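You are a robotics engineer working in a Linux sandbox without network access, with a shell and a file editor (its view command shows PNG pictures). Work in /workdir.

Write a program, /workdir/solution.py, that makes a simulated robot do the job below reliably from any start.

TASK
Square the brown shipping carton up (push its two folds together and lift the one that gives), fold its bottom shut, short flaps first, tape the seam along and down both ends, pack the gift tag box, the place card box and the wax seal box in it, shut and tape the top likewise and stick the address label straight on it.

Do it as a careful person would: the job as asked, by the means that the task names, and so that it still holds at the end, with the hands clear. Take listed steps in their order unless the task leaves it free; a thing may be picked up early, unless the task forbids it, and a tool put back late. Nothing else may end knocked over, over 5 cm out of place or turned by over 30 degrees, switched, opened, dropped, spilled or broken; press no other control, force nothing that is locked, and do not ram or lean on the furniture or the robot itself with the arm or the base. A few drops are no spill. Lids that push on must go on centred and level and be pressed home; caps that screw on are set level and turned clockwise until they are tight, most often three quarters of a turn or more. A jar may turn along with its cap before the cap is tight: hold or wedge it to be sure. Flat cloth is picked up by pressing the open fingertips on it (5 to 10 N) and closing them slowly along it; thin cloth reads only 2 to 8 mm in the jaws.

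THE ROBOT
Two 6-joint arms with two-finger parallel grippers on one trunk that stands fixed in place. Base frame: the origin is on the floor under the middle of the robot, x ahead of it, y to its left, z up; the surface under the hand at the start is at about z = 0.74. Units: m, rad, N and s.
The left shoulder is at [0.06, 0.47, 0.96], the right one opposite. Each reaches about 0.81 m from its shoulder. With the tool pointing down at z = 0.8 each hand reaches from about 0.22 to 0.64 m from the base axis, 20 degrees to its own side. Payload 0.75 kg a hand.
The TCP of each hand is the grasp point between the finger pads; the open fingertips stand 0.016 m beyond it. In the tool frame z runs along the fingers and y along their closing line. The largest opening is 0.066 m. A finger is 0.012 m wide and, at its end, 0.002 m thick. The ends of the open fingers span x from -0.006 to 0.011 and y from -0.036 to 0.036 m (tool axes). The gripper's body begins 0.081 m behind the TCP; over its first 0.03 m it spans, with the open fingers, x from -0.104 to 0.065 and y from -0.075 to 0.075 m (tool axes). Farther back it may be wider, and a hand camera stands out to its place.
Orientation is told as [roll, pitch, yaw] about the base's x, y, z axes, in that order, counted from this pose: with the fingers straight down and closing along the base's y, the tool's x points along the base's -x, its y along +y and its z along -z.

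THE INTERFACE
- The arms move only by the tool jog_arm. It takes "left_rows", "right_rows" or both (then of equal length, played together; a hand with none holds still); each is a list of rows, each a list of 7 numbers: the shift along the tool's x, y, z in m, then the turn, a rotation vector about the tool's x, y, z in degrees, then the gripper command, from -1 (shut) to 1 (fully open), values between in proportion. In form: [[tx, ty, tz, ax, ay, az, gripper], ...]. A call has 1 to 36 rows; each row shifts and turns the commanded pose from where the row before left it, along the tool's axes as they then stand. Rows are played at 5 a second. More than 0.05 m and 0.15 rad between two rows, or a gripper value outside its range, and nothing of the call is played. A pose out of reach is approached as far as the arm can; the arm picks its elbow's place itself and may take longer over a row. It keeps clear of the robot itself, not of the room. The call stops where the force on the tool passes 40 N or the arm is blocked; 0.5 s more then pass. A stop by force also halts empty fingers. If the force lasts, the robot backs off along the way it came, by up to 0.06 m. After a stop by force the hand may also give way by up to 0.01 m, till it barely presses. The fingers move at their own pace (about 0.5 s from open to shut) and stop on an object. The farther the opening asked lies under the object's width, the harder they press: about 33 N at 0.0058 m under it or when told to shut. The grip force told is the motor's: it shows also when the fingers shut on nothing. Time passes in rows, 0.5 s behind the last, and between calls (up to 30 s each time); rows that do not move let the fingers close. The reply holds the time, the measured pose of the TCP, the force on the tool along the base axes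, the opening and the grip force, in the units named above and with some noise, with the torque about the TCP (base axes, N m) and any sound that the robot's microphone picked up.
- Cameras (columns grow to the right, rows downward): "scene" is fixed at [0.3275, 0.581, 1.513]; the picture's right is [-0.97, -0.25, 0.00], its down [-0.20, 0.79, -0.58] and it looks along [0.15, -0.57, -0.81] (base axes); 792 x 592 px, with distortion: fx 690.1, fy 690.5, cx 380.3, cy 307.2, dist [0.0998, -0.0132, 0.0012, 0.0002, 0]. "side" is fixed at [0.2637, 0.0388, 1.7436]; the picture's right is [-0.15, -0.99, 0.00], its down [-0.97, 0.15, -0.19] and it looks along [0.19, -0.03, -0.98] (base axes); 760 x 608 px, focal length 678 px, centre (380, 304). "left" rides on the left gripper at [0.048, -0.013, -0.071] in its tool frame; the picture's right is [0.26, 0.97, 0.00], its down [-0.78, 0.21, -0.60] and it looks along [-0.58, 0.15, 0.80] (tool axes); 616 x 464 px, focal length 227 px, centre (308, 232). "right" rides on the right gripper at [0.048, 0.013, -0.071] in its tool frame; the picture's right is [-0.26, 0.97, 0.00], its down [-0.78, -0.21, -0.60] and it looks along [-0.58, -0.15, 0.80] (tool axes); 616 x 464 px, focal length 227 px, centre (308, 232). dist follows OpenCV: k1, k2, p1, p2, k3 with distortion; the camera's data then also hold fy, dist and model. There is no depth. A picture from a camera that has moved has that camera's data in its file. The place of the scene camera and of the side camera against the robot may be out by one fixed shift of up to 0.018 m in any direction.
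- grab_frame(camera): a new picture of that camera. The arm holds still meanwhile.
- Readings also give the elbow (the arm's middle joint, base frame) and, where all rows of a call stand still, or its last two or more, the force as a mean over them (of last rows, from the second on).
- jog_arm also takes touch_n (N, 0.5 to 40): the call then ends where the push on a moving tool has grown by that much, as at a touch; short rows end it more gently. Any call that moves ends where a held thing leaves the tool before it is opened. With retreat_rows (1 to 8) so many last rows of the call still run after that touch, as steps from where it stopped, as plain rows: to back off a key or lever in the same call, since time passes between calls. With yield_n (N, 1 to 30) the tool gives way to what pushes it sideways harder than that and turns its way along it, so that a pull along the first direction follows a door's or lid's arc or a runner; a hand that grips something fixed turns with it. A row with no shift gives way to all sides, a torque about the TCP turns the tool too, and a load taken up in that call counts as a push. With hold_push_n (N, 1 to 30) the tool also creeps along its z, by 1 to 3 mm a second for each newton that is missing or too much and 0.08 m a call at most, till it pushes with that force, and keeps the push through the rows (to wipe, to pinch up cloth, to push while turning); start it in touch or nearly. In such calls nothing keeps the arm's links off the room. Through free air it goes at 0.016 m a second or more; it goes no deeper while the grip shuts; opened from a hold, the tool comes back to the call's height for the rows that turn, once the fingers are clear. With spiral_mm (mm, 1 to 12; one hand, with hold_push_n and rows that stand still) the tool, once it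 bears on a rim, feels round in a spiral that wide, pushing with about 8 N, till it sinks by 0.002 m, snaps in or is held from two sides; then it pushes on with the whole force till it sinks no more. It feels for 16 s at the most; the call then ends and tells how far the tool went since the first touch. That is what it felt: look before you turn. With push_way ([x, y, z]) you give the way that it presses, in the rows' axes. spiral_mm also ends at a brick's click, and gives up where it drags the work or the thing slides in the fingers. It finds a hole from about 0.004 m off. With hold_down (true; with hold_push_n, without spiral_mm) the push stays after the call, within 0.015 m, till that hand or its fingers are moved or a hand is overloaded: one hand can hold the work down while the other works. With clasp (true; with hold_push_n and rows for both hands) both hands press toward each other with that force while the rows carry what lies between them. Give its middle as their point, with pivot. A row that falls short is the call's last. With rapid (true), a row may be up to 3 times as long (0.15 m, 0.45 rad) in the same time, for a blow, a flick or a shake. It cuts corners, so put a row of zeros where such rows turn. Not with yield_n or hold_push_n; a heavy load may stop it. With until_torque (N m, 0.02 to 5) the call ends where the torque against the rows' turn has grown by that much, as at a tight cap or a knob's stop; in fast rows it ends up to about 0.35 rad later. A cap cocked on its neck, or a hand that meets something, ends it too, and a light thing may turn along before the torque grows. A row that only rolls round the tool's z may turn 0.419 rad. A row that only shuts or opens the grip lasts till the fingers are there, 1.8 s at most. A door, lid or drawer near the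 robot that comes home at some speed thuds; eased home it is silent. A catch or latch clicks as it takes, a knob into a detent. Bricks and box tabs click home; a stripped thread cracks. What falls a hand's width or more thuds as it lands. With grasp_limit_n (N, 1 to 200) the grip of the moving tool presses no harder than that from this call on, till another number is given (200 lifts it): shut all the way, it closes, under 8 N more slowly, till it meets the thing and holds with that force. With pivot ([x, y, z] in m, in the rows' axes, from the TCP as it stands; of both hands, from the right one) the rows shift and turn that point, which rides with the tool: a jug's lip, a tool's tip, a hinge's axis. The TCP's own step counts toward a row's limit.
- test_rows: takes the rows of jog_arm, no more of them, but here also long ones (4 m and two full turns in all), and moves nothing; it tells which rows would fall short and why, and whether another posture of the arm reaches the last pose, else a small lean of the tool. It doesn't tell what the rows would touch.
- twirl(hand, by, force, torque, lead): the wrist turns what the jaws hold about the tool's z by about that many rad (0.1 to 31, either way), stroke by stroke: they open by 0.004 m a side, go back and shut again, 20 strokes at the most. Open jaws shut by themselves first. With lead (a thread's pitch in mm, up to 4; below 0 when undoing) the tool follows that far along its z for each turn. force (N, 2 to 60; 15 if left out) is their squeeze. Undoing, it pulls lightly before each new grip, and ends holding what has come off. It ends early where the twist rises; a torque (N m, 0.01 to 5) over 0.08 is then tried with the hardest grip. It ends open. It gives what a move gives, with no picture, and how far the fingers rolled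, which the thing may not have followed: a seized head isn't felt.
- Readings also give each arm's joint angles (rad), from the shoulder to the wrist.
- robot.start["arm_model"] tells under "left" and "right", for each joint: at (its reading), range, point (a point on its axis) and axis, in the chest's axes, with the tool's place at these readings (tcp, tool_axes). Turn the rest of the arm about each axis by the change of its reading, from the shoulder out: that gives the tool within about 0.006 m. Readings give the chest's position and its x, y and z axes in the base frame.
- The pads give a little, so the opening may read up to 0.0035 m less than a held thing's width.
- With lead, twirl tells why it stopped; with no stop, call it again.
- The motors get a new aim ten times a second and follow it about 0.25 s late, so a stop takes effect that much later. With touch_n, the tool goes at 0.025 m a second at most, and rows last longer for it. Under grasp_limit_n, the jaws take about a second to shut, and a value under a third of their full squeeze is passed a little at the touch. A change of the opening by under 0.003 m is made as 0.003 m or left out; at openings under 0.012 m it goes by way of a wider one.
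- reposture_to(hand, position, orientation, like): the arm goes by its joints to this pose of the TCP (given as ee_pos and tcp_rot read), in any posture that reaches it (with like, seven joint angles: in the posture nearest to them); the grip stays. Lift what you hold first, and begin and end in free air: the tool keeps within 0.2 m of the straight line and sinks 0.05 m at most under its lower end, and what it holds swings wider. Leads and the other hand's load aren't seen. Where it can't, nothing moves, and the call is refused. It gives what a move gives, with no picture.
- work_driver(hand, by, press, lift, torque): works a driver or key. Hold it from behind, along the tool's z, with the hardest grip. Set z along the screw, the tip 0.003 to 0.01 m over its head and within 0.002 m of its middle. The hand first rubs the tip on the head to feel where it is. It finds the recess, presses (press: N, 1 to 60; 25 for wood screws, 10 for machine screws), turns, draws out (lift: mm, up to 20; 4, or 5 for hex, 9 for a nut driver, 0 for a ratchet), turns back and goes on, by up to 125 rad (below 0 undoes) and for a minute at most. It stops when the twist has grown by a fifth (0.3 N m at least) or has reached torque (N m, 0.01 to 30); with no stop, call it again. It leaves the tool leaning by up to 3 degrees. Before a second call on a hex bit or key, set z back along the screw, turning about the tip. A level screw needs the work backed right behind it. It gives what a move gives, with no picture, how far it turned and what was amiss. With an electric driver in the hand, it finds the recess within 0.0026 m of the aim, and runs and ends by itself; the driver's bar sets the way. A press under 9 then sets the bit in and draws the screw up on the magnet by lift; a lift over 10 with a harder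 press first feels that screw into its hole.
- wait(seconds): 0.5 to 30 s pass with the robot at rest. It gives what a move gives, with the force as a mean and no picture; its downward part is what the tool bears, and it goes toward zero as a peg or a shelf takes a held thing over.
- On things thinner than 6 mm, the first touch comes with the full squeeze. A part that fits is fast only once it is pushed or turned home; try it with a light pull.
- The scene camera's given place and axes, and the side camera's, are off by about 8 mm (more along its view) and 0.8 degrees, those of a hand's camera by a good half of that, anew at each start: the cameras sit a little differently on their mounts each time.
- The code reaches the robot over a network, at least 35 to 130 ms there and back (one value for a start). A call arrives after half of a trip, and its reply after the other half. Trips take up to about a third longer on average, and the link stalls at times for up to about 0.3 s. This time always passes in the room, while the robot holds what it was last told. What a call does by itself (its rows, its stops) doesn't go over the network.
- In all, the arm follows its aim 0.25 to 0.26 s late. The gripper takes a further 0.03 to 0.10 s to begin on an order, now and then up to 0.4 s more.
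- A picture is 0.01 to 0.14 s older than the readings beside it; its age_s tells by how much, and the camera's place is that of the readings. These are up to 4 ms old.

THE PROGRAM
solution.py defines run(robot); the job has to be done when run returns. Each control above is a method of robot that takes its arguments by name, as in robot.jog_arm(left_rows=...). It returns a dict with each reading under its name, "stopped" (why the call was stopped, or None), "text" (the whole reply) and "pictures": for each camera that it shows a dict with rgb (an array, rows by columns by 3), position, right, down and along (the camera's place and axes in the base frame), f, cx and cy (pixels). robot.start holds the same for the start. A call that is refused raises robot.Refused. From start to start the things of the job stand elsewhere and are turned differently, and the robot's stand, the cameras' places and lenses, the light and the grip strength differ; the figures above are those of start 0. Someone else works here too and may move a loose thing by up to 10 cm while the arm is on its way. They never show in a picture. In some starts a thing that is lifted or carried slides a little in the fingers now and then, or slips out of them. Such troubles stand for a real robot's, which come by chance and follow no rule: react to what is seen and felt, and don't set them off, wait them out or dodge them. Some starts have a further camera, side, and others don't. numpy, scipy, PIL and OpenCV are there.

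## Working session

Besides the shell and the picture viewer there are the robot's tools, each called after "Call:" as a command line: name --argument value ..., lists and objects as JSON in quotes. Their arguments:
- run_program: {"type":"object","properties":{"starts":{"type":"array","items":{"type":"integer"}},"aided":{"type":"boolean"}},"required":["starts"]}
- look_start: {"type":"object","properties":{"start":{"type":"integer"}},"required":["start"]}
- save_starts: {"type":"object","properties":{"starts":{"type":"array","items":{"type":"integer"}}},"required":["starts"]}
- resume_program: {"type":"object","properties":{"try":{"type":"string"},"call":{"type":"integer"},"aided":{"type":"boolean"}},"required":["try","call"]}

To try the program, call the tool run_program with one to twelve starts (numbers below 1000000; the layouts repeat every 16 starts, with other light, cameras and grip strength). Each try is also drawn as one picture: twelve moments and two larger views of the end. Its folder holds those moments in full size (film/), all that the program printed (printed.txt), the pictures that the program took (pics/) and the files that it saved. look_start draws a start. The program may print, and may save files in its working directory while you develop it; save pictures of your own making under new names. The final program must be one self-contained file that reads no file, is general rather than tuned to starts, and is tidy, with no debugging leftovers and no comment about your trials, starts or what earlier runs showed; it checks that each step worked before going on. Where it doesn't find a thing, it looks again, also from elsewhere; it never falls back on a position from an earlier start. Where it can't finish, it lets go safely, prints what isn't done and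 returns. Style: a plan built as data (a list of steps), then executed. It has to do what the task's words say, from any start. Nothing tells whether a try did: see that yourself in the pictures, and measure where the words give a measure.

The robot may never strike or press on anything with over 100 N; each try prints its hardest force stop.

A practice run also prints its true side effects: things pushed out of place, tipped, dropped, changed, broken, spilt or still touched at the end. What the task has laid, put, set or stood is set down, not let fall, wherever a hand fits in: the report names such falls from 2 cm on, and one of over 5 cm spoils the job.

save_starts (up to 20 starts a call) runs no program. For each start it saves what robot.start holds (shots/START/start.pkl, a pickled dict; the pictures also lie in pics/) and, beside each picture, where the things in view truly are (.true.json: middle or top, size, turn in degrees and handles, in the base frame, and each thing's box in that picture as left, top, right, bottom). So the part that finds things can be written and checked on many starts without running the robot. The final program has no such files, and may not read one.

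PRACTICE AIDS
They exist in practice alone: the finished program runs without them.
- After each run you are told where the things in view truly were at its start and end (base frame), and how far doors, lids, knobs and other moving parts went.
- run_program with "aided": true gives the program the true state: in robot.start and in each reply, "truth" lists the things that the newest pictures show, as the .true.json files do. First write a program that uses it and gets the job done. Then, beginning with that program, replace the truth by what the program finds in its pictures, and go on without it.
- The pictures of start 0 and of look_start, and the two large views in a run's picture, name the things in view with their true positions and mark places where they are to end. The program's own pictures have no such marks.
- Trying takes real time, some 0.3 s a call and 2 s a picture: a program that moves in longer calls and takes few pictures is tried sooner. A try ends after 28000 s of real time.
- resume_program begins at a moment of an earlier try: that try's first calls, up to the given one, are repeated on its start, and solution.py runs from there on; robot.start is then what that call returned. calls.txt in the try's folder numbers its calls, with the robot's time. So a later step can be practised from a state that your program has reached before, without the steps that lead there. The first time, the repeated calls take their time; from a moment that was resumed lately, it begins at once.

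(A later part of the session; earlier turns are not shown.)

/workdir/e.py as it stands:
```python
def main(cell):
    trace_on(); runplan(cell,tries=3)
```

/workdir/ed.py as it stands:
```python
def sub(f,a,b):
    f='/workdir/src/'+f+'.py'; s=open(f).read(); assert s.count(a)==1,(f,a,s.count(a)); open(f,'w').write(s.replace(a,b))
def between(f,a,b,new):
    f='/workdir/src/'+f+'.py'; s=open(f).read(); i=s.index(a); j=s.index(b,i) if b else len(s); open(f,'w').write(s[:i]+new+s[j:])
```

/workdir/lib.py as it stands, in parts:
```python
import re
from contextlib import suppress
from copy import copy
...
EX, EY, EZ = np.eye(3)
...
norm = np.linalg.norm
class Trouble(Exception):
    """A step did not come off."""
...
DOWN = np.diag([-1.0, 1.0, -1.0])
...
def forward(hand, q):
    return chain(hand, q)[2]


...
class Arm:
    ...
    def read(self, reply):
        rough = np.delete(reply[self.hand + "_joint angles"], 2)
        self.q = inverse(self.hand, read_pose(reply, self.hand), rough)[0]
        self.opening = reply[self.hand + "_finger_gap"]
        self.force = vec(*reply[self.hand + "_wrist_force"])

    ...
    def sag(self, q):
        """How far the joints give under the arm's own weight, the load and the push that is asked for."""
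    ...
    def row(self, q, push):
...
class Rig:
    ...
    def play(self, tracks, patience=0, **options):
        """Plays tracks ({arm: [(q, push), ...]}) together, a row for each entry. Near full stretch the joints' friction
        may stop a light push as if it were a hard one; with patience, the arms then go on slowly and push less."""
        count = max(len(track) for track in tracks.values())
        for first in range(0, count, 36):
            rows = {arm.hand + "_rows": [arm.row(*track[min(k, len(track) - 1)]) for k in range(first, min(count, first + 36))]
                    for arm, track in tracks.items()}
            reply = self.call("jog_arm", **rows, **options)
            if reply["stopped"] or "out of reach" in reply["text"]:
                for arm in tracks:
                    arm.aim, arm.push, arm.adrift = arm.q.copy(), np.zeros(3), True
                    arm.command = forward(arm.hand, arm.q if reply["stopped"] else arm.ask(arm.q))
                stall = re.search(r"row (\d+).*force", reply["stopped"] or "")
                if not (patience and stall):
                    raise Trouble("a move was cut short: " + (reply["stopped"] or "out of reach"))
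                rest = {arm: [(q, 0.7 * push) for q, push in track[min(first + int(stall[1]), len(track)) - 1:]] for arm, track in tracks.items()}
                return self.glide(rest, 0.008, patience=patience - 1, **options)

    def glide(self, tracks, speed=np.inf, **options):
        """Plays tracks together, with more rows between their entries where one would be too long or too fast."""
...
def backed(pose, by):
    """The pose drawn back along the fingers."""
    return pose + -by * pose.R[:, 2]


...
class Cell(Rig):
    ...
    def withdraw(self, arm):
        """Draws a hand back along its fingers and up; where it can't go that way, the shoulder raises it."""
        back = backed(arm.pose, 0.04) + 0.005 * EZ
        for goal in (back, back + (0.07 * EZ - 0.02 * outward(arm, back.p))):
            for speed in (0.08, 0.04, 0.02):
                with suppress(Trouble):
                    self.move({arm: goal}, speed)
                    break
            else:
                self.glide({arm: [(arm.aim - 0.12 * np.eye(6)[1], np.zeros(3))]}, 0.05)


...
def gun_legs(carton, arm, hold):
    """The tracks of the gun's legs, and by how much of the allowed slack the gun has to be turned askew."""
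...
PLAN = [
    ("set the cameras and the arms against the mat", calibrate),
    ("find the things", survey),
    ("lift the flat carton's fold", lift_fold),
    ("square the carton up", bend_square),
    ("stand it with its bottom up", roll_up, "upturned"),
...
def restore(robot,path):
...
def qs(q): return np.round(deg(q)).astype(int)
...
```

```bash
cd /workdir; python3 - <<'E'
from ed import *
sub('f_cell','''        """Draws a hand back along its fingers and up; where it can't go that way, the shoulder raises it."""
        back = backed(arm.pose, 0.04) + 0.005 * EZ
''','''        """Draws a hand up, an empty one first back along its fingers; where it can't go that way, the shoulder raises it."""
        back = arm.pose + 0.04 * EZ if arm.carried else backed(arm.pose, 0.04) + 0.005 * EZ
''')
E
./mk e.py; python3 - <<'E'
from lib import *
cell=restore(None,(97,392,103)); L=cell.left
class R:
    n=0
    def jog_arm(s,**k):
        s.n+=1; rows=k['left_rows']; stop=s.n in(1,2)
        print('call',s.n,len(rows),'rows; first',np.round(rows[0],4),'push',np.round(L.push,1))
        q=s.qs[min(len(s.qs)-1,12)] if stop else L.aim; s.qs.clear()
        r=dict(stopped='stopped in row 13 (left hand): the force on the tool passed its limit at 40 N (the readings are from after the stop); the commanded pose is now the measured one' if stop else None,text='')
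        for h,a in cell.arms.items():
            qq=q if a is L else a.q; p=forward(h,qq); r[h+'_ee_pos']=p.p; r[h+'_tcp_rot']=Rotation.from_matrix(p.R@DOWN).as_euler('xyz'); r[h+'_joint angles']=np.insert(qq,2,0); r[h+'_finger_gap']=0.022; r[h+'_wrist_force']=[0,0,0]
        return r
r=cell.robot=R(); r.qs=[]; row=L.row
L.row=lambda q,p:(r.qs.append(q),row(q,p))[1]
legs=gun_legs(cell.carton,L,L.hold)[0]
cell.glide({L:legs['start']},0.033,patience=3); print(np.abs(L.aim-legs['start'][-1][0]).max())
E
sed -n 60,145p src/a_geo.py; cat src/b_vis.py
```

```text
call 1 36 rows; first [ 0.0061  0.0015 -0.0056 -0.0901  0.0378  0.0058 -1.    ] push [-0.5  1.5 -8. ]
call 2 36 rows; first [ 0.0312  0.0041 -0.0146 -1.2124  2.0728 -0.6281 -1.    ] push [-0.4  1.2 -1.4]
call 3 36 rows; first [ 0.0289  0.0067 -0.0168 -1.646   1.968  -1.5682 -1.    ] push [0. 0. 0.]
call 4 36 rows; first [ 0.0004 -0.0008 -0.0002  0.152   0.0095 -0.0145 -1.    ] push [-0.2  0.8 -3.9]
call 5 6 rows; first [ 0.0001 -0.0005 -0.0003  0.1226 -0.0023  0.2057 -1.    ] push [-0.2  0.8 -3.9]
0.0


class Pose:
    """A place and axes; pose @ pose chains them, pose(points) maps points outward. The pose of a hand may also tell
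    with what force the hand is to push there."""
    push = np.zeros(3)

    def __init__(self, p=(0, 0, 0), R=np.eye(3)):
        self.p, self.R = np.array(p, float), np.array(R, float)

    def __matmul__(self, other):
        return Pose(self.p + self.R @ other.p, self.R @ other.R)

    def __call__(self, points):
        return np.asarray(points, float) @ self.R.T + self.p

    def __add__(self, shift):
        return Pose(self.p + shift, self.R)

    def inv(self):
        return Pose(-self.R.T @ self.p, self.R.T)

    def pushing(self, force):
        pose = Pose(self.p, self.R)
        pose.push = np.array(force, float)
        return pose

    def toward(self, other, t):
        pose = Pose(self.p + t * (other.p - self.p), self.R @ rot(t * rotvec(self.R.T @ other.R)))
        return pose.pushing(self.push + t * (other.push - self.push))

    def gap(self, other):
        return norm(other.p - self.p), norm(rotvec(self.R.T @ other.R))


# ---------------------------------------------------------------- the arms' kinematics

SIDE = {"left": 1, "right": -1}
Q_LOW = vec(-3.054, -1.815, 0.035, -3.054, -1.832, -3.054)
Q_HIGH = vec(3.054, 1.221, 3.106, 3.054, 2.199, 3.054)
UPPER, CRANK, FORE, HAND = np.hypot(0.3, 0.06), np.arctan2(0.06, 0.3), 0.3, 0.2
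DOWN = np.diag([-1.0, 1.0, -1.0])
FLANGE = np.array([[0, 0, 1], [0, 1, 0], [-1, 0, 0.0]])
TIP = vec(0.004, 0, 0.016)


def shoulder(hand):
    return vec(0.06, 0.47 * SIDE[hand], 0.96)


def chain(hand, q):
    """Points on the six joint axes, the axes and the pose of the TCP."""
    s, base = SIDE[hand], shoulder(hand)
    R1 = rot(-s * q[0] * EZ)
    elbow = base + R1 @ rot(q[1] * EY) @ vec(0.06, 0, 0.3)
    R3 = R1 @ rot((q[1] + q[2] - np.pi / 2) * EY)
    wrist = elbow + FORE * R3[:, 0]
    R4 = R3 @ rot(-s * q[3] * EX)
    R6 = R4 @ rot(q[4] * EY) @ rot(-s * q[5] * EX)
    axes = [-s * EZ, R1[:, 1], R1[:, 1], -s * R3[:, 0], R4[:, 1], -s * R6[:, 0]]
    points = [base, base, elbow, wrist, wrist, wrist]
    return np.array(points), np.array(axes), Pose(wrist + HAND * R6[:, 0], R6 @ FLANGE)


def forward(hand, q):
    return chain(hand, q)[2]


def solutions(hand, p, R):
    """The two elbow-up sets of joint angles for places and axes of the TCP; the arm is stretched for those out of reach."""
    s, w = SIDE[hand], p - HAND * R[..., 2] - shoulder(hand)
    bend = np.arccos(np.clip(((w * w).sum(-1) - UPPER ** 2 - FORE ** 2) / (2 * UPPER * FORE), -1, 1))
    turn = np.arctan2(w[..., 1], w[..., 0])
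    upper = np.arctan2(np.hypot(w[..., 0], w[..., 1]), w[..., 2]) - np.arctan2(FORE * np.sin(bend), UPPER + FORE * np.cos(bend))
    out, up = np.sin(upper + bend), np.cos(upper + bend)
    x, y, z = np.moveaxis(R @ FLANGE.T, (-2, -1), (0, 1))
    radial, across = x * np.cos(turn) + y * np.sin(turn), y * np.cos(turn) - x * np.sin(turn)
    along, over = radial * out + z * up, z * out - radial * up
    return np.array([np.stack([-s * turn, upper - CRANK, bend + CRANK, -s * np.arctan2(k * across[0], -k * over[0]),
                               k * np.arccos(np.clip(along[0], -1, 1)), -s * np.arctan2(k * along[1], k * along[2])], -1) for k in (1, -1)])


def inverse(hand, pose, near):
    """The joint angles for a pose, the nearest to `near` first; limits are not checked."""
    return sorted(solutions(hand, pose.p, pose.R), key=lambda q: np.abs(q - near)[3:].sum())

# ---------------------------------------------------------------- pictures

def camera_pose(picture):
    axes = np.column_stack([picture["right"], picture["down"], picture["along"]])
    return Pose(picture["position"], Rotation.from_matrix(axes).as_matrix())


class View:
    """A picture with its camera. Its features are log brightness, log green/red and log green/blue."""

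    def __init__(self, name, picture, pose, white=(5.45, 0, 0.02)):
        self.name, self.pose, self.rgb = name, pose, np.asarray(picture["rgb"])
        self.f = vec(picture["f"], picture.get("fy", picture["f"]))
        self.c = vec(picture["cx"], picture["cy"])
        self.dist = picture.get("dist")
        self.size = vec(*self.rgb.shape[1::-1])
        self.hidden = np.zeros(self.rgb.shape[:2], np.uint8)
        self.log = log = np.log(cv2.GaussianBlur(self.rgb.astype(np.float32), (0, 0), 0.6) + 12)
        self.feat = np.dstack([log.mean(2), log[..., 1] - log[..., 0], log[..., 1] - log[..., 2]])
        self.balance(white)

    def balance(self, white):
        """Stacks the features, counted from those of the bare table, on the picture's own colours."""
        self.white, self.maps = white, {}
        self.stack = np.dstack([self.feat - np.float32(white), np.exp(self.log)])

    def depth(self, points):
        return (np.asarray(points) - self.pose.p) @ self.pose.R[:, 2]

    def project(self, points, pose=None):
        pose = pose or self.pose
        X = (np.asarray(points, float) - pose.p) @ pose.R
        xy = X[..., :2] / np.maximum(X[..., 2:], 1e-3)
        if self.dist is not None:
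            k1, k2, p1, p2, k3 = self.dist
            x, y = xy[..., 0], xy[..., 1]
            r2 = np.minimum(x * x + y * y, 2.0)
            k = 1 + r2 * (k1 + r2 * (k2 + r2 * k3))
            xy = np.stack([x * k + 2 * p1 * x * y + p2 * (r2 + 2 * x * x),
                           y * k + p1 * (r2 + 2 * y * y) + 2 * p2 * x * y], -1)
        return xy * self.f + self.c

    def inside(self, uv, margin=2):
        return ((uv > margin) & (uv < self.size - 1 - margin)).all(-1)

    def cover(self, solid, mask):
        """Paints a convex solid's shadow into a mask, and returns which of its corners go round it."""
        uv = np.float32(np.clip(self.project(solid), -4000, 4000))
        hull = cv2.convexHull(uv, returnPoints=False)[:, 0]
        cv2.fillConvexPoly(mask, np.int32(uv[hull] * 16), 1, shift=4)
        return hull

    def hide(self, solids):
        for solid in solids:
            if self.depth(solid).min() > -0.005:
                self.cover(solid, self.hidden)

    def behind(self, solids):
        """The same view with these solids marked as well."""
        view = copy(self)
        view.hidden, view.maps = self.hidden.copy(), {}
        view.hide(solids)
        return view

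    def sample(self, uv, image=None):
        image = self.feat if image is None else image
        flat = uv.reshape(-1, 2).astype(np.float32)
        grid = np.vstack([flat, np.zeros((1000 - len(flat) % 1000, 2), np.float32)]).reshape(-1, 1000, 2)
        out = cv2.remap(image, grid[..., 0], grid[..., 1], cv2.INTER_LINEAR, borderMode=cv2.BORDER_REPLICATE)
        return out.reshape((-1,) + image.shape[2:])[:len(flat)].reshape(uv.shape[:-1] + image.shape[2:])

    def across(self, points, along, outward):
        """Where edge points lie in the picture, the edge's normal there, and pixels per metre along it."""
        uv = self.project(points)
        t = self.project(points + 1e-3 * along) - uv
        n = t[:, ::-1] * (-1, 1) / (norm(t, axis=1, keepdims=True) + 1e-12)
        k = ((self.project(points + 1e-3 * outward) - uv) * n).sum(1)
        return uv, n * np.where(k < 0, -1, 1)[:, None], np.abs(k) * 1e3

    def profile(self, uv, n, reach, image=None):
        """Half-pixel steps across an edge: the steps, what is seen there, and whether it is in the picture."""
        d = np.arange(-reach, reach + 0.01, 0.5)
        line = uv[:, None] + d[None, :, None] * n[:, None]
        t = (n[:, ::-1] * (-1.5, 1.5))[:, None]
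        return d, sum(self.sample(line + k * t, image) for k in (-1, 0, 1)) / 3, self.inside(line)


def peak(d, score):
    """Place and height of each row's highest score."""
    k = np.clip(score.argmax(1), 1, len(d) - 2)
    a, b, c = (score[np.arange(len(k)), k + j] for j in (-1, 0, 1))
    return d[k] + 0.5 * np.clip(0.5 * (a - c) / np.minimum(a - 2 * b + c, -1e-9), -1, 1), b * (b >= a) * (b >= c)


def along_lines(lines, step):
    """Points on (from, to, outward) lines, with the lines' directions and outward directions."""
    out = []
    for a, b, outward in lines:
        a, b = np.asarray(a, float), np.asarray(b, float)
        k = max(2, round(norm(b - a) / step))
        out.append([a + (b - a) * ((np.arange(k) + 0.5) / k)[:, None], np.tile(unit(b - a), (k, 1)),
                    np.tile(vec(*outward), (k, 1))])
    return [np.vstack(part) for part in zip(*out)]


def soften(r):
    """Residuals whose squares sum to a Cauchy loss."""
    return np.sign(r) * np.sqrt(np.log1p(r * r))


def table_grid(xs, ys, z):
    X, Y = np.meshgrid(xs, ys, indexing="ij")
    return np.stack([X, Y, np.full_like(X, z)], -1)


# ---------------------------------------------------------------- the cutting mat, as a ruler for all cameras

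MAT_HALF = vec(0.2, 0.22, 0)
MAT_RIM = along_lines([((k * 0.2, -0.22, 0), (k * 0.2, 0.22, 0), (k, 0, 0)) for k in (1, -1)]
                      + [((-0.2, k * 0.22, 0), (0.2, k * 0.22, 0), (0, k, 0)) for k in (1, -1)], 0.005)
MAT_GRID = along_lines([((x, -0.2, 0), (x, 0.2, 0), EX) for x in np.arange(-0.18, 0.18, 0.05)]
                       + [((-0.18, y, 0), (0.18, y, 0), EY) for y in np.arange(-0.2, 0.21, 0.05)], 0.01)


def find_mat(views):
    """Middle of the mat: the place that holds the most green and the least bare table."""
    grid = table_grid(np.arange(0.1, 1.0, 0.004), np.arange(-0.5, 0.5, 0.004), TABLE)
    score = np.zeros(grid.shape[:2], np.float32)
    for view in views:
        uv = view.project(grid)
        f = view.sample(uv)
        bare = (f[..., 0] > 4.9) & (np.abs(f[..., 1]) < 0.1) & (f[..., 2] < 0.15)
        score += ((f[..., 1] > 0.18) * 1.0 - bare) * view.inside(uv) / len(views)
    score = cv2.boxFilter(score, -1, (110, 100))
    return grid[np.unravel_index(score.argmax(), score.shape)] if score.max() > 0.08 else None


def mat_marks(view, mat, reach, grid):
    """Points of the mat's rim or grid lines, with where they are seen and the normal there."""
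    points, along, outward = MAT_GRID if grid else MAT_RIM
    points = points + mat
    uv, n, scale = view.across(points, along, outward)
    ok = view.inside(uv, 6 if grid else -reach) & (view.depth(points) > 0.03) & (scale > (300 if grid else 100))
    points, uv, n = points[ok], uv[ok], n[ok]
    if not len(points):
        return points, uv, n
    d, f, seen = view.profile(uv, n, reach + 3)
    if grid:
        a, mid, b = f[:, 2:-10], f[:, 6:-6], f[:, 10:-2]
        good = (np.minimum(a[..., 1], b[..., 1]) > 0.15) & (np.abs(a[..., 0] - b[..., 0]) < 0.12)
        score = (mid[..., 0] - 0.5 * (a[..., 0] + b[..., 0])) / 0.03
    else:
        a, b, light = f[:, :-12], f[:, 12:], np.exp(f[..., 0])
        good = ((a[..., 1] - b[..., 1] > 0.12) & (a[..., 1] > 0.1) & (b[..., 0] - a[..., 0] > 0.15)
                & (b[..., 2] < 0.17) & seen[:, :-12] & seen[:, 12:])
        score = (light[:, 7:-5] - light[:, 5:-7]) / 6
    off, height = peak(d[6:-6], score * good)
    return points[height > 1], (uv + off[:, None] * n)[height > 1], n[height > 1]


def table_white(view, mat):
    """The features of the bare table round the mat."""
    points = mat + MAT_RIM[0] + 0.015 * MAT_RIM[2]
    uv = view.project(points)
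    f = view.sample(uv)[view.inside(uv) & (view.depth(points) > 0.03)]
    f = f[(f[:, 0] > 4.6) & (np.abs(f[:, 1]) < 0.13) & (np.abs(f[:, 2]) < 0.16)]
    return np.median(f[f[:, 0] >= np.median(f[:, 0])], 0) if len(f) > 20 else view.white


def align_to_mat(view, mat, shift, turn, reaches):
    """Moves the view's camera so that the mat fits. Returns the fit's information matrix, or None."""
    given, x = view.pose, np.zeros(6)

    def moved(x):
        return Pose(given.p + x[:3], rot(x[3:]) @ given.R)

    def misses(x):
        return ((view.project(points, moved(x)) - uv) * n).sum(1)

    for reach in reaches:
        marks = [mat_marks(view, mat, reach, grid) for grid in ((False, True) if reach <= 3 else (False,))]
        points, uv, n = (np.vstack(part) for part in zip(*marks))
        if len(points) < 25:
            view.pose = given
            return None
        fit = least_squares(lambda x: np.r_[0.5 * soften(misses(x) / max(0.4, reach / 6)), x[:3] / shift, x[3:] / turn],
                            x, x_scale=[0.01] * 3 + [0.03] * 3, max_nfev=30)
        x = fit.x
        view.pose = moved(x)
    if np.mean(np.abs(misses(x)) < 0.7) < 0.85:
        view.pose = given
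        return None
    view.grid_marks = len(marks[-1][0])
    return fit.jac.T @ fit.jac
```

```bash
cd /workdir; cat src/d_models.py src/e_shapes.py
```

```text
# ---------------------------------------------------------------- colours

def is_card(f):
    return (f[..., 1] < -0.05) & (f[..., 1] > -0.33) & (f[..., 2] > 0.08) & (f[..., 2] - f[..., 1] > 0.2)


def is_tape(f):
    return (f[..., 2] > 0.42) & (f[..., 1] < -0.12) & (f[..., 2] > -1.25 * f[..., 1])


def is_carton(f):
    return is_card(f) | is_tape(f)


def is_red(f):
    return (f[..., 1] < -0.33) & (f[..., 2] < -0.4 * f[..., 1]) & (f[..., 2] > -0.08)


def is_amber(f):
    return (f[..., 1] < -0.15) & (f[..., 2] > 0.28) & (f[..., 2] > -1.1 * f[..., 1])


def is_dark(f):
    return (f[..., 0] < -0.45) & (np.abs(f[..., 1]) < 0.13) & (f[..., 2] < 0.08) & (f[..., 2] > -0.3)


def is_white(f):
    return (f[..., 0] > -0.3) & (np.abs(f[..., 1]) < 0.1) & (np.abs(f[..., 2]) < 0.12)


def tint(f, hue):
    """How strongly a colour shows that hue: about 1 on it, 0 on grey and on other hues."""
    along, across = f[..., 1:] @ hue / (hue @ hue), f[..., 1:] @ (hue[::-1] * (1, -1)) / (hue @ hue)
    return np.maximum(0, along - 2 * np.maximum(0, np.abs(across) - 0.12 * along))


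def red_edge(inner, outer):
    return is_red(inner) & ~is_red(outer)


def amber_edge(inner, outer):
    return is_amber(inner) & (outer[..., 2] - outer[..., 1] < 0.6 * (inner[..., 2] - inner[..., 1]))


def card_edge(inner, outer):
    return is_carton(inner) & ((outer[..., 2] - outer[..., 1] < 0.16) | ((outer[..., 1] < -0.36) & ~is_tape(outer)))


def dark_edge(inner, outer):
    return is_dark(inner) & ((outer[..., 0] - inner[..., 0] > 0.4) | (np.abs(outer[..., 1]) > 0.2))


def white_edge(inner, outer):
    return is_white(inner) & ((inner[..., 0] - outer[..., 0] > 0.35) | (norm(outer[..., 1:] - inner[..., 1:], axis=-1) > 0.15))


# ---------------------------------------------------------------- fitting models to pictures

CORNERS = np.array([[x, y, z] for x in (-1, 1) for y in (-1, 1) for z in (-1, 1)], float)
NEAR, WIDE = (0.01, 0.005, 0.003), (0.02, 0.01, 0.005, 0.003)       # how far edges are sought, round by round


def span(x, y, z):
    """The block, a pose and half sizes, between so much and so much on each axis."""
    low, high = np.array([x, y, z], float).T
    return Pose((low + high) / 2), (high - low) / 2


def placed(pose, blocks):
    return [(pose @ p, half) for p, half in blocks]


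def corners(blocks):
    return [pose(CORNERS * half) for pose, half in blocks]


def surface(blocks, step):
    """Points spread over the middle planes of flat blocks."""
    def spread(half):
        return np.linspace(-half + 0.003, half - 0.003, max(2, round(2 * half / step)))

    return np.vstack([pose(table_grid(spread(half[0]), spread(half[1]), 0).reshape(-1, 3)) for pose, half in blocks])


def drum(radius, *heights):
    """The corners of a disc or a cylinder about the z axis."""
    return np.array([radius * heading(a) + z * EZ for z in heights for a in np.arange(0, 2 * np.pi, np.pi / 16)])


def level(x):
    """The frame on the table at x[:2], turned by x[2]."""
    return Pose(vec(x[0], x[1], TABLE), rot(x[2] * EZ))


def outline(view, solids, step):
    """Points on the outline that convex solids show together. Each lies between two of their corners, counted through
    all solids: returns these, how far between them, and the place and the outward normal in the picture."""
    mask, ends, parts, first = view.hidden.copy(), [np.zeros((0, 2), int)], [np.zeros(0)], 0
    for solid in solids:
        if view.depth(solid).min() > 0.005:
            hull = view.cover(solid, mask)
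            hull = np.r_[hull, hull[0]]
            way = np.r_[0, np.cumsum(norm(np.diff(solid[hull], axis=0), axis=1))]
            edge, part = np.divmod(np.interp(np.arange(step / 2, way[-1], step), way, np.arange(len(hull))), 1)
            ends.append(first + np.column_stack([hull[edge.astype(int)], hull[edge.astype(int) + 1]]))
            parts.append(part)
        first += len(solid)
    ends, parts, points = np.vstack(ends), np.concatenate(parts)[:, None], np.vstack(solids)
    a, b = points[ends[:, 0]], points[ends[:, 1]]
    uv = view.project(a + parts * (b - a))
    along = view.project(a + (parts + 0.01) * (b - a)) - uv
    n = along[:, ::-1] * (1, -1) / (norm(along, axis=1, keepdims=True) + 1e-12)
    free = view.inside(uv, 4) & (view.sample(uv + 2 * n, mask) + view.sample(uv + 4 * n, mask) + view.sample(uv - 3 * n, view.hidden) == 0)
    return ends[free], parts[free], uv[free], n[free]


def edge_marks(view, uv, n, reach, gate):
    """Which of these edge points are found in the picture, and where. gate(inner, outer) tells an edge by its colours."""
    d, f, seen = view.profile(uv, n, reach + 2.5, view.stack)
    seen &= view.sample(uv[:, None] + d[None, :, None] * n[:, None], view.hidden) == 0
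    good = gate(f[:, :-10, :3], f[:, 10:, :3]) & seen[:, :-10] & seen[:, 10:]
    slope = norm(f[:, 6:-4, 3:] - f[:, 4:-6, 3:], axis=-1)
    off, height = peak(d[5:-5], slope * good / (1 + (d[5:-5] / (1.5 * reach)) ** 2))
    return height > 4, uv + off[:, None] * n


def fit_outline(views, model, x0, spread, reaches, step):
    """Fits model(x), a list of (gate, convex solids), to the views. Returns x and the share of its outline that was found."""
    x, spread, marks = np.array(x0, float), np.asarray(spread) + 1e-6, []

    def misses(x):
        points = [np.vstack(solids) for _, solids in model(x)]
        return np.concatenate([((view.project(points[k][ends[:, 0]] * (1 - parts) + points[k][ends[:, 1]] * parts) - uv) * n).sum(1) / px
                               for view, k, ends, parts, uv, n, px in marks])

    for reach in reaches:
        marks, offered = [], 8
        for k, (gate, solids) in enumerate(model(x)):
            for view in views:
                ends, parts, uv, n = outline(view, solids, step)
                if len(ends):
                    px = float(np.clip(round(reach * view.f[0] / np.median(view.depth(np.vstack(solids)[ends[:, 0]]))), 2, 30))
                    found, uv = edge_marks(view, uv, n, px, gate)
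                    marks.append((view, k, ends[found], parts[found], uv[found], n[found], max(0.6, px / 5)))
                    offered += len(ends)
        if sum(len(mark[2]) for mark in marks) < 8:
            return np.array(x0, float), 0.0
        x = x0 + least_squares(lambda y: np.r_[0.6 * soften(misses(x0 + y * spread)), y], (x - x0) / spread, max_nfev=15).x * spread
    return x, np.sum(np.abs(misses(x)) < 1.5) / offered


def agreement(views, test, points):
    """For each point, the mean over the views of: 1 where its colour passes the test, 0 where it is unseen, else -0.3."""
    total = 0
    for view in views:
        if test not in view.maps:
            view.maps[test] = cv2.GaussianBlur(np.float32((1.3 * test(view.stack[..., :3]) - 0.3) * (view.hidden == 0)), (0, 0), 1.5)
        uv = view.project(points)
        total = total + view.sample(uv, view.maps[test]) * view.inside(uv) * (view.depth(points) > 0.02)
    return total / len(views)


def coverage(views, test, solids):
    """By how many square metres the colours that pass the test outweigh the others where the solids show."""
    total = 0.0
    for view in views:
        shown = view.behind(solids).hidden > view.hidden
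        total += (2.0 * test(view.stack[shown][:, :3]) - 1).sum() * (view.depth(np.vstack(solids)).mean() / view.f[0]) ** 2
    return total


def search(views, patches, places, yaws):
    """For each yaw, the score and the place and yaw near it at which patches, [(colour test, points)], fall best on their colours."""
    def best(places, yaw):
        scores = np.mean([agreement(views, test, places[:, None] + points @ rot(yaw * EZ).T).mean(1) for test, points in patches], 0)
        return scores.max(), np.r_[places[scores.argmax(), :2], yaw]

    for score, x in sorted((best(places, yaw) for yaw in yaws), key=lambda found: -found[0])[:6]:
        for size in (1, 0.5, 0.25):
            shifts = np.arange(-2, 3) * 0.008 * size
            near = table_grid(x[0] + shifts, x[1] + shifts, TABLE).reshape(-1, 3)
            score, x = max((best(near, x[2] + k * rad(6) * size) for k in (0, -1, 1)), key=lambda found: found[0])
        yield score, x


def find(views, guesses, places):
    """Looks for a thing, in any of the guessed states, at these places. Returns the best fit and its support."""
    found = [(score, guess.at(x)) for guess in guesses for score, x in search(views, guess.patches(), places, guess.yaws)]
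    return max((thing.fitted(views, WIDE) for _, thing in sorted(found, key=lambda f: -f[0])[:6]), key=lambda fit: fit[1])


# ---------------------------------------------------------------- the carton

LENGTH, WIDTH, HEIGHT, CARD, FLAP = 0.21, 0.15, 0.091, 0.0035, 0.076
END, SQUARE = LENGTH / 2 + CARD, np.pi / 2


def carton_blocks(pose, shear, flaps):
    """The carton's walls and flaps. Its frame lies in the middle of the first wall's inner face: x toward the second
    wall, y along the creases, z into the carton. shear is 90 degrees when square; flaps[end][wall] is 0 for a flap in
    line with its wall and 90 degrees for a shut one."""
    side = WIDTH * vec(np.cos(shear), 0, np.sin(shear))
    creases = [-LENGTH / 2 * EX, LENGTH / 2 * EX, LENGTH / 2 * EX + side, -LENGTH / 2 * EX + side]
    blocks = []
    for k in range(4):
        a, b = creases[k], creases[(k + 1) % 4]
        x = unit(b - a)
        z = vec(-x[2], 0, x[0])
        wall = pose @ Pose((a + b) / 2 - CARD / 2 * z, np.column_stack([x, EY, z]))
        wide, high = (LENGTH / 2, HEIGHT / 2) if k % 2 == 0 else (WIDTH / 2, HEIGHT / 2 - 0.004)
        blocks.append((wall, vec(wide, high, CARD / 2)))
        for end, sign in enumerate((-1, 1)):
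            flap = wall @ Pose(sign * high * EY, rot(sign * flaps[end][k] * EX)) @ Pose(sign * FLAP / 2 * EY)
            blocks.append((flap, vec(wide - (0.002 if k % 2 == 0 else 0.005), FLAP / 2, CARD / 2)))
    return blocks


class Carton:
    """Where and how the carton is. It is "lying" on a long wall, "upturned" on its top flaps, "tipped" on a long wall
    with its bottom shut, or "upright". x holds its place, the heading of its length, its shear and the angles of the four
    flaps that are toward the robot or up: lower or near, right, upper or far, and left."""
    name, yaws = "carton", rad(np.arange(-130, -29, 20))

    def __init__(self, stance, x):
        self.stance, self.x = stance, np.r_[x, np.zeros(8 - len(x))]
        self.shear, self.flaps = self.x[3], self.x[4:]
        self.level = level(self.x)                      # on the table, under the lower wall's or the carton's middle
        self.u, self.w = self.level.R[:, 0], self.level.R[:, 1]
        rim = HEIGHT + (FLAP if stance == "upturned" else CARD / 2)
        self.top = self.level.p + (rim + CARD / 2) * EZ
        if stance in ("lying", "tipped"):
            self.pose = self.level + CARD * EZ
        else:
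            half = WIDTH / 2 * vec(np.cos(self.shear), np.sin(self.shear), 0)
            self.pose = self.level @ Pose((rim - HEIGHT / 2) * EZ - half, rot(-SQUARE * EX))

    def at(self, x):
        return Carton(self.stance, np.r_[x[:3], self.x[3:]])

    def sheared(self, degrees):
        return Carton(self.stance, np.r_[self.x[:3], rad(degrees), self.flaps])

    def folded(self, *degrees):
        return Carton(self.stance, np.r_[self.x[:4], rad(degrees)])

    def blocks(self):
        return carton_blocks(self.pose, self.shear, [self.flaps, [SQUARE * (self.stance in ("tipped", "upright"))] * 4])

    def patches(self):
        return [(is_carton, self.level.inv()(surface(self.blocks(), 0.04)))]

    def feet(self):
        """The points on its near side that have to be over the table."""
        return self.level([(k * 0.07, {"lying": -0.125, "tipped": -0.09}.get(self.stance, -0.06), 0) for k in (-1, 1)])

    def hinge(self, k):
        """Standing: the frame in the middle of a flap's crease, with x into the carton and z up."""
        wall, half = self.blocks()[3 * k]
        return Pose(wall(-half[1] * EY), aim(EZ, wall.R[:, 2]))

    def fitted(self, views, reaches=NEAR):
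        """The carton near this one whose outline fits the views best, and how much of its outline was found."""
        loose = np.where(self.flaps > rad(80), 0.01, np.where(self.flaps > rad(20), 0.2, 0.06))
        x, support = fit_outline(views, lambda x: [(card_edge, corners(Carton(self.stance, x).blocks()))], self.x,
                                 np.r_[0.01, 0.01, 0.1, 0.1 if self.shear > rad(8) else 0.02, loose], reaches, 0.008)
        return Carton(self.stance, x), support


# ---------------------------------------------------------------- the other things

class Kind:
    """A rigid thing's parts with the gates of their edges, its patches of colour, its blocks, how high its frame lies and
    how surely so, the turns at which it is sought, its width in the fingers and its mass."""

    def __init__(self, parts=(), patches=(), blocks=(), height=0.0, loose=0.001, yaws=range(-180, 180, 20), width=0.0, mass=0.0):
        self.parts, self.patches, self.blocks, self.height, self.loose = parts, patches, list(blocks), height, loose
        self.yaws, self.width, self.mass = rad(yaws), width, mass


def box_kind(size, hue):
    def is_tinted(f):
        return tint(f, vec(*hue)) > 0.4

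    def tinted_edge(inner, outer):
        return tint(inner, vec(*hue)) > 0.2 + 1.5 * tint(outer, vec(*hue))

    block = (Pose(), vec(*size) / 2)
    filling = np.vstack([surface([(Pose(z * EZ), block[1] - 0.003)], 0.012) for z in (-0.008, 0.008)])
    return Kind([(tinted_edge, corners([block]))], [(is_tinted, filling)], [block], size[2] / 2 + 0.005, 0.004,
                range(-90, 90, 30), size[0] - 0.002, 0.05)


# The gun's frame lies in the middle of its roll, with x toward its nose, y away from its roller and z up as it lies.
ROLLER, ROLLER_RADIUS = vec(0.104, -0.06, 0), 0.0125
HANDLE = span((-0.186, -0.059), (-0.0375, -0.0178), (-0.0135, 0.0135))
HANDLE_PIECES = [(HANDLE[0] + k * HANDLE[1] * EX, HANDLE[1] / (5, 1, 1)) for k in (-0.8, -0.4, 0, 0.4, 0.8)]
GUN = Kind([(red_edge, [drum(0.038, 0.0255)]), (red_edge, corners(HANDLE_PIECES)), (amber_edge, [drum(0.0538, -0.0255, 0.0255)])],
           [(is_red, drum(0.022, 0.0255)[::4]), (is_red, surface([HANDLE], 0.016))],
           [(Pose(R=rot(rad(a) * EZ)), vec(0.05, 0.021, 0.029)) for a in range(0, 180, 45)]
           + [HANDLE, (Pose((0.025, -0.032, 0), rot(rad(-7.3) * EZ)), vec(0.08, 0.02, 0.029)), (Pose(ROLLER), vec(0.012, 0.012, 0.029))],
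           0.029, width=0.021, mass=0.4)

# The feeder's frame lies on the table, with y from the label's free end toward the feeder's back.
HOUSING, SHEET = span((-0.0595, 0.0595), (-0.049, 0.058), (0, 0.074)), span((-0.025, 0.025), (-0.083, -0.007), (0.0754, 0.0756))
FEEDER = Kind([(dark_edge, corners([HOUSING])), (white_edge, corners([SHEET]))],
              [(is_dark, np.array([(x, y, 0.074) for x in (-0.042, 0, 0.042) for y in (-0.03, 0.008, 0.04) if x or y > 0])),
               (is_white, surface([span((-0.018, 0.018), (-0.046, -0.012), (0.0755, 0.0755))], 0.012))], [HOUSING, SHEET])
NOTHING = Kind()
BOXES = ("gift tag box", "place card box", "wax seal box")
KINDS = {"tape gun": GUN, "label feeder": FEEDER, "board": Kind(blocks=[span((-0.11, 0.11), (-0.11, 0.11), (0, 0.008))]),
         "label": Kind([(white_edge, corners([(Pose(), SHEET[1])]))]),
         "gift tag box": box_kind((0.05, 0.085, 0.032), (-0.25, -0.13)), "place card box": box_kind((0.054, 0.1, 0.03), (0.35, -0.41)),
         "wax seal box": box_kind((0.045, 0.06, 0.036), (0.45, 0.5))}


class Thing:
    """A thing of a kind at a pose."""

    def __init__(self, name, pose=Pose()):
        self.name, self.pose = name, pose
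        self.x = np.r_[pose.p[:2], np.arctan2(pose.R[1, 0], pose.R[0, 0])]
        self.level, self.yaws = level(self.x), self.x[2] + KINDS[name].yaws

    def at(self, x):
        return Thing(self.name, level(x) + KINDS[self.name].height * EZ)

    def blocks(self):
        return placed(self.pose, KINDS[self.name].blocks)

    def patches(self):
        return [(test, points + KINDS[self.name].height * EZ) for test, points in KINDS[self.name].patches]

    def fitted(self, views, reaches=NEAR, spread=None, pivot=np.zeros(3)):
        """The thing near this one whose outline fits the views best, and how much of its outline was found."""
        def moved(x):
            return self.pose @ Pose(x[:3] + pivot, rot(x[3:])) @ Pose(-pivot)

        kind = KINDS[self.name]
        x, support = fit_outline(views, lambda x: [(gate, [moved(x)(solid) for solid in solids]) for gate, solids in kind.parts],
                                 np.zeros(6), (0.01, 0.01, kind.loose, 0, 0, 0.2) if spread is None else spread, reaches, 0.005)
        return Thing(self.name, moved(x)), support
# ---------------------------------------------------------------- the shapes of the arms

BODY = [span((-0.2, 0.18), (-0.6, 0.6), (0.5, 0.83))] + [span((-0.1, 0.165), (y - 0.06, y + 0.06), (0.8, 0.89)) for y in (-0.47, 0.47)]


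def hand_blocks(opening):
    fingers = [span(x, sorted((k * opening / 2, k * (opening / 2 + thick))), z) for k in (-1, 1) for x, thick, z in (
        ((-0.002, 0.009), 0.003, (0.008, 0.016)), ((-0.007, 0.014), 0.009, (-0.006, 0.008)),
        ((-0.015, 0.021), 0.017, (-0.026, -0.006)), ((-0.027, 0.033), 0.028, (-0.07, -0.026)))]
    return fingers + [span((-0.03, 0.045), (-0.075, 0.075), (-0.1, -0.07)), span((0.035, 0.062), (-0.025, 0.025), (-0.09, -0.068)),
                      span((-0.105, -0.03), (-0.022, 0.022), (-0.14, -0.095)), span((-0.035, 0.035), (-0.04, 0.04), (-0.225, -0.1))]


def hand_points():
    """Points on the outside of the hand. The fingers taper, so only the rear corners of their blocks count."""
    solids = corners(hand_blocks(0.02))
    return np.vstack([TIP] + [solid[::2] for solid in solids[:8]] + solids[8:] + [(a[::2] + a[1::2]) / 2 for a in solids[8:]])


def arm_blocks(arm, q):
    """The hand with what it holds, the forearm and the upper arm at these joint readings."""
    points, axes, tcp = chain(arm.hand, q + arm.error[:6])
    links = [(Pose((a + b) / 2, aim(b - a, axes[1])), vec(0.032, 0.03, norm(b - a) / 2)) for a, b in (points[2:4], points[1:3])]
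    return placed(Pose(arm.error[6:9]), placed(tcp, hand_blocks(0.034 + 0.032 * arm.grip) + arm.held) + links)


def clearance(some, others):
    """A lower bound on the distance between two lists of blocks; below 0 where they overlap."""
    (pa, Ra, ha), (pb, Rb, hb) = ((np.array([p.p for p, _ in blocks]), np.array([p.R.T for p, _ in blocks]),
                                   np.array([half for _, half in blocks])) for blocks in (some, others))
    Ra, Rb = np.broadcast_arrays(Ra[:, None], Rb[None])
    crossed = np.cross(Ra[:, :, :, None], Rb[:, :, None]).reshape(*Ra.shape[:2], 9, 3)
    length = norm(crossed, axis=-1, keepdims=True)
    axes = np.concatenate([Ra, Rb, np.where(length > 1e-3, crossed / (length + 1e-12), EZ)], 2)
    reach = ((np.abs(axes @ Ra.swapaxes(2, 3)) * ha[:, None, None]).sum(-1)
             + (np.abs(axes @ Rb.swapaxes(2, 3)) * hb[None, :, None]).sum(-1))
    return (np.abs((axes * (pb[None] - pa[:, None])[:, :, None]).sum(-1)) - reach).max(-1).min()
```

```bash
cd /workdir; python3 - <<'E'
from ed import *
sub('c_rig','''        """Plays tracks ({arm: [(q, push), ...]}) together, a row for each entry. Near full stretch the joints' friction
        may stop a light push as if it were a hard one; with patience, the arms then go on slowly and push less."""
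''','''        """Plays tracks ({arm: [(q, push), ...]}) together, a row for each entry; patience is how often they may stall."""
''')
sub('c_rig','''                if not (patience and stall):
                    raise Trouble("a move was cut short: " + (reply["stopped"] or "out of reach"))
                rest = {arm: [(q, 0.7 * push) for q, push in track[min(first + int(stall[1]), len(track)) - 1:]] for arm, track in tracks.items()}
                return self.glide(rest, 0.008, patience=patience - 1, **options)
''','''                if patience and stall:
                    return self.go_on(tracks, first + int(stall[1]), patience - 1)
                raise Trouble("a move was cut short: " + (reply["stopped"] or "out of reach"))

    def go_on(self, tracks, row, patience):
        """Near full stretch the joints' friction may stop a light push as if it were a hard one. Goes on from that row,
        slowly and with less push."""
        for arm in tracks:
            arm.aim = arm.q + arm.sag(arm.q)
        rest = {arm: [(q, 0.7 * push) for q, push in track[min(row, len(track)) - 1:]] for arm, track in tracks.items()}
        self.glide(rest, 0.008, patience=patience)
''')
sub('a_geo','import re\n','''"""Makes up a shipping carton with two arms: squares it, shuts and tapes its bottom, packs three boxes, shuts and tapes
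its top and labels it. All places come from the cameras, which are first set against the cutting mat. The steps are
listed in PLAN, at the end."""
import re
''')
E
./mk e.py; python3 - <<'E'
from lib import *
cell=restore(None,(97,392,103)); L=cell.left
class R:
    n=0
    def jog_arm(s,**k):
        s.n+=1; rows=k['left_rows']; stop=s.n in(1,2)
        print('call',s.n,len(rows),'rows; first',np.round(rows[0],4),np.round(norm(np.array(rows)[:8,:3],axis=1)*1e3,1))
        q=s.qs[min(len(s.qs)-1,12)] if stop else L.aim; s.qs.clear()
        r=dict(stopped='stopped in row 13 (left hand): the force on the tool passed its limit at 40 N (the readings are from after the stop); the commanded pose is now the measured one' if stop else None,text='')
        for h,a in cell.arms.items():
            qq=q if a is L else a.q; p=forward(h,qq); r[h+'_ee_pos']=p.p; r[h+'_tcp_rot']=Rotation.from_matrix(p.R@DOWN).as_euler('xyz'); r[h+'_joint angles']=np.insert(qq,2,0); r[h+'_finger_gap']=0.022; r[h+'_wrist_force']=[0,0,0]
        return r
r=cell.robot=R(); r.qs=[]; row=L.row
L.row=lambda q,p:(r.qs.append(q),row(q,p))[1]
legs=gun_legs(cell.carton,L,L.hold)[0]
cell.glide({L:legs['start']},0.033,patience=3); print(np.abs(L.aim-legs['start'][-1][0]).max())
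E
cat src/[a-y]_*.py > final.py; python3 -m pyflakes final.py 2>&1 | head; python3 - <<'E'
import re,ast
s=open('/workdir/final.py').read(); t=ast.parse(s)
names=set()
for n in ast.walk(t):
    if isinstance(n,(ast.FunctionDef,ast.ClassDef)): names.add(n.name)
    if isinstance(n,ast.Name) and isinstance(n.ctx,ast.Store): names.add(n.id)
    if isinstance(n,ast.Attribute) and isinstance(n.ctx,ast.Store): names.add(n.attr)
print([n for n in names if len(re.findall(r'\b'+n+r'\b',s))<2])
print(len(s.split('\n')),max(map(len,s.split('\n'))),sum(len(l)>140 for l in s.split('\n')))
for i,l in enumerate(s.split('\n')):
    if len(l)>140: print(i+1,len(l),l.strip()[:70])
print(re.findall(r'.*print\(.*',s))
E
```

```text
call 1 36 rows; first [ 0.0061  0.0015 -0.0056 -0.0901  0.0378  0.0058 -1.    ] [8.4 8.4 7.  7.2 7.4 3.4 3.4 3.4]
call 2 36 rows; first [ 0.0072  0.0004 -0.0053 -0.1533  0.373  -0.1877 -1.    ] [8.9 3.1 3.  2.9 1.9 1.4 1.4 1.5]
call 3 36 rows; first [ 0.0088  0.0031 -0.0076 -0.6204  0.2146 -1.0988 -1.    ] [12.   2.3  1.6  1.6  1.6  1.6  1.5  1.4]
call 4 36 rows; first [ 0.0006 -0.     -0.0007  0.0133 -0.0331 -0.2322 -1.    ] [0.9 0.9 0.9 1.  1.  1.  1.  1. ]
call 5 36 rows; first [-0.0025 -0.0045  0.0026  0.7425 -0.0722  0.498  -1.    ] [5.7 1.7 1.  1.  1.  1.  1.  1. ]
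call 6 8 rows; first [ 0.0001 -0.0005 -0.0003  0.1226 -0.0014  0.2056 -1.    ] [0.6 0.6 0.6 0.6 0.6 0.6 0.6 0.6]
0.0
python3.13: No module named pyflakes
['__add__', 'MAT_HALF', '__call__', '__matmul__']
2271 152 5
1134 152 blocks = placed(Pose((self.left.error[6:9] + self.right.error[6:9]) / 
1501 147 cell.move({arm: [on_ledge(carton, 0.016, height) + rise, (on_ledge(car
1536 150 cell.move({right: arc(carton, 36, 48, 60) + [on_wall(carton, angle).pu
1956 143 "start": [(-END, TAIL, -90, 73, 0), (-END, TAIL, -90, 75, 7, -0.016), 
1960 144 "round": [(0.103, 0, 0, 42, 0, 0.012), (END + 0.008, 0, 0, 30, 0, 0.01
['            print(f"Trying to {text}: {trouble}")', '    print("The job is done." if failed is None else "Not done: " + "; ".join(text for text, *_ in PLAN[failed:]) + ".")']
```

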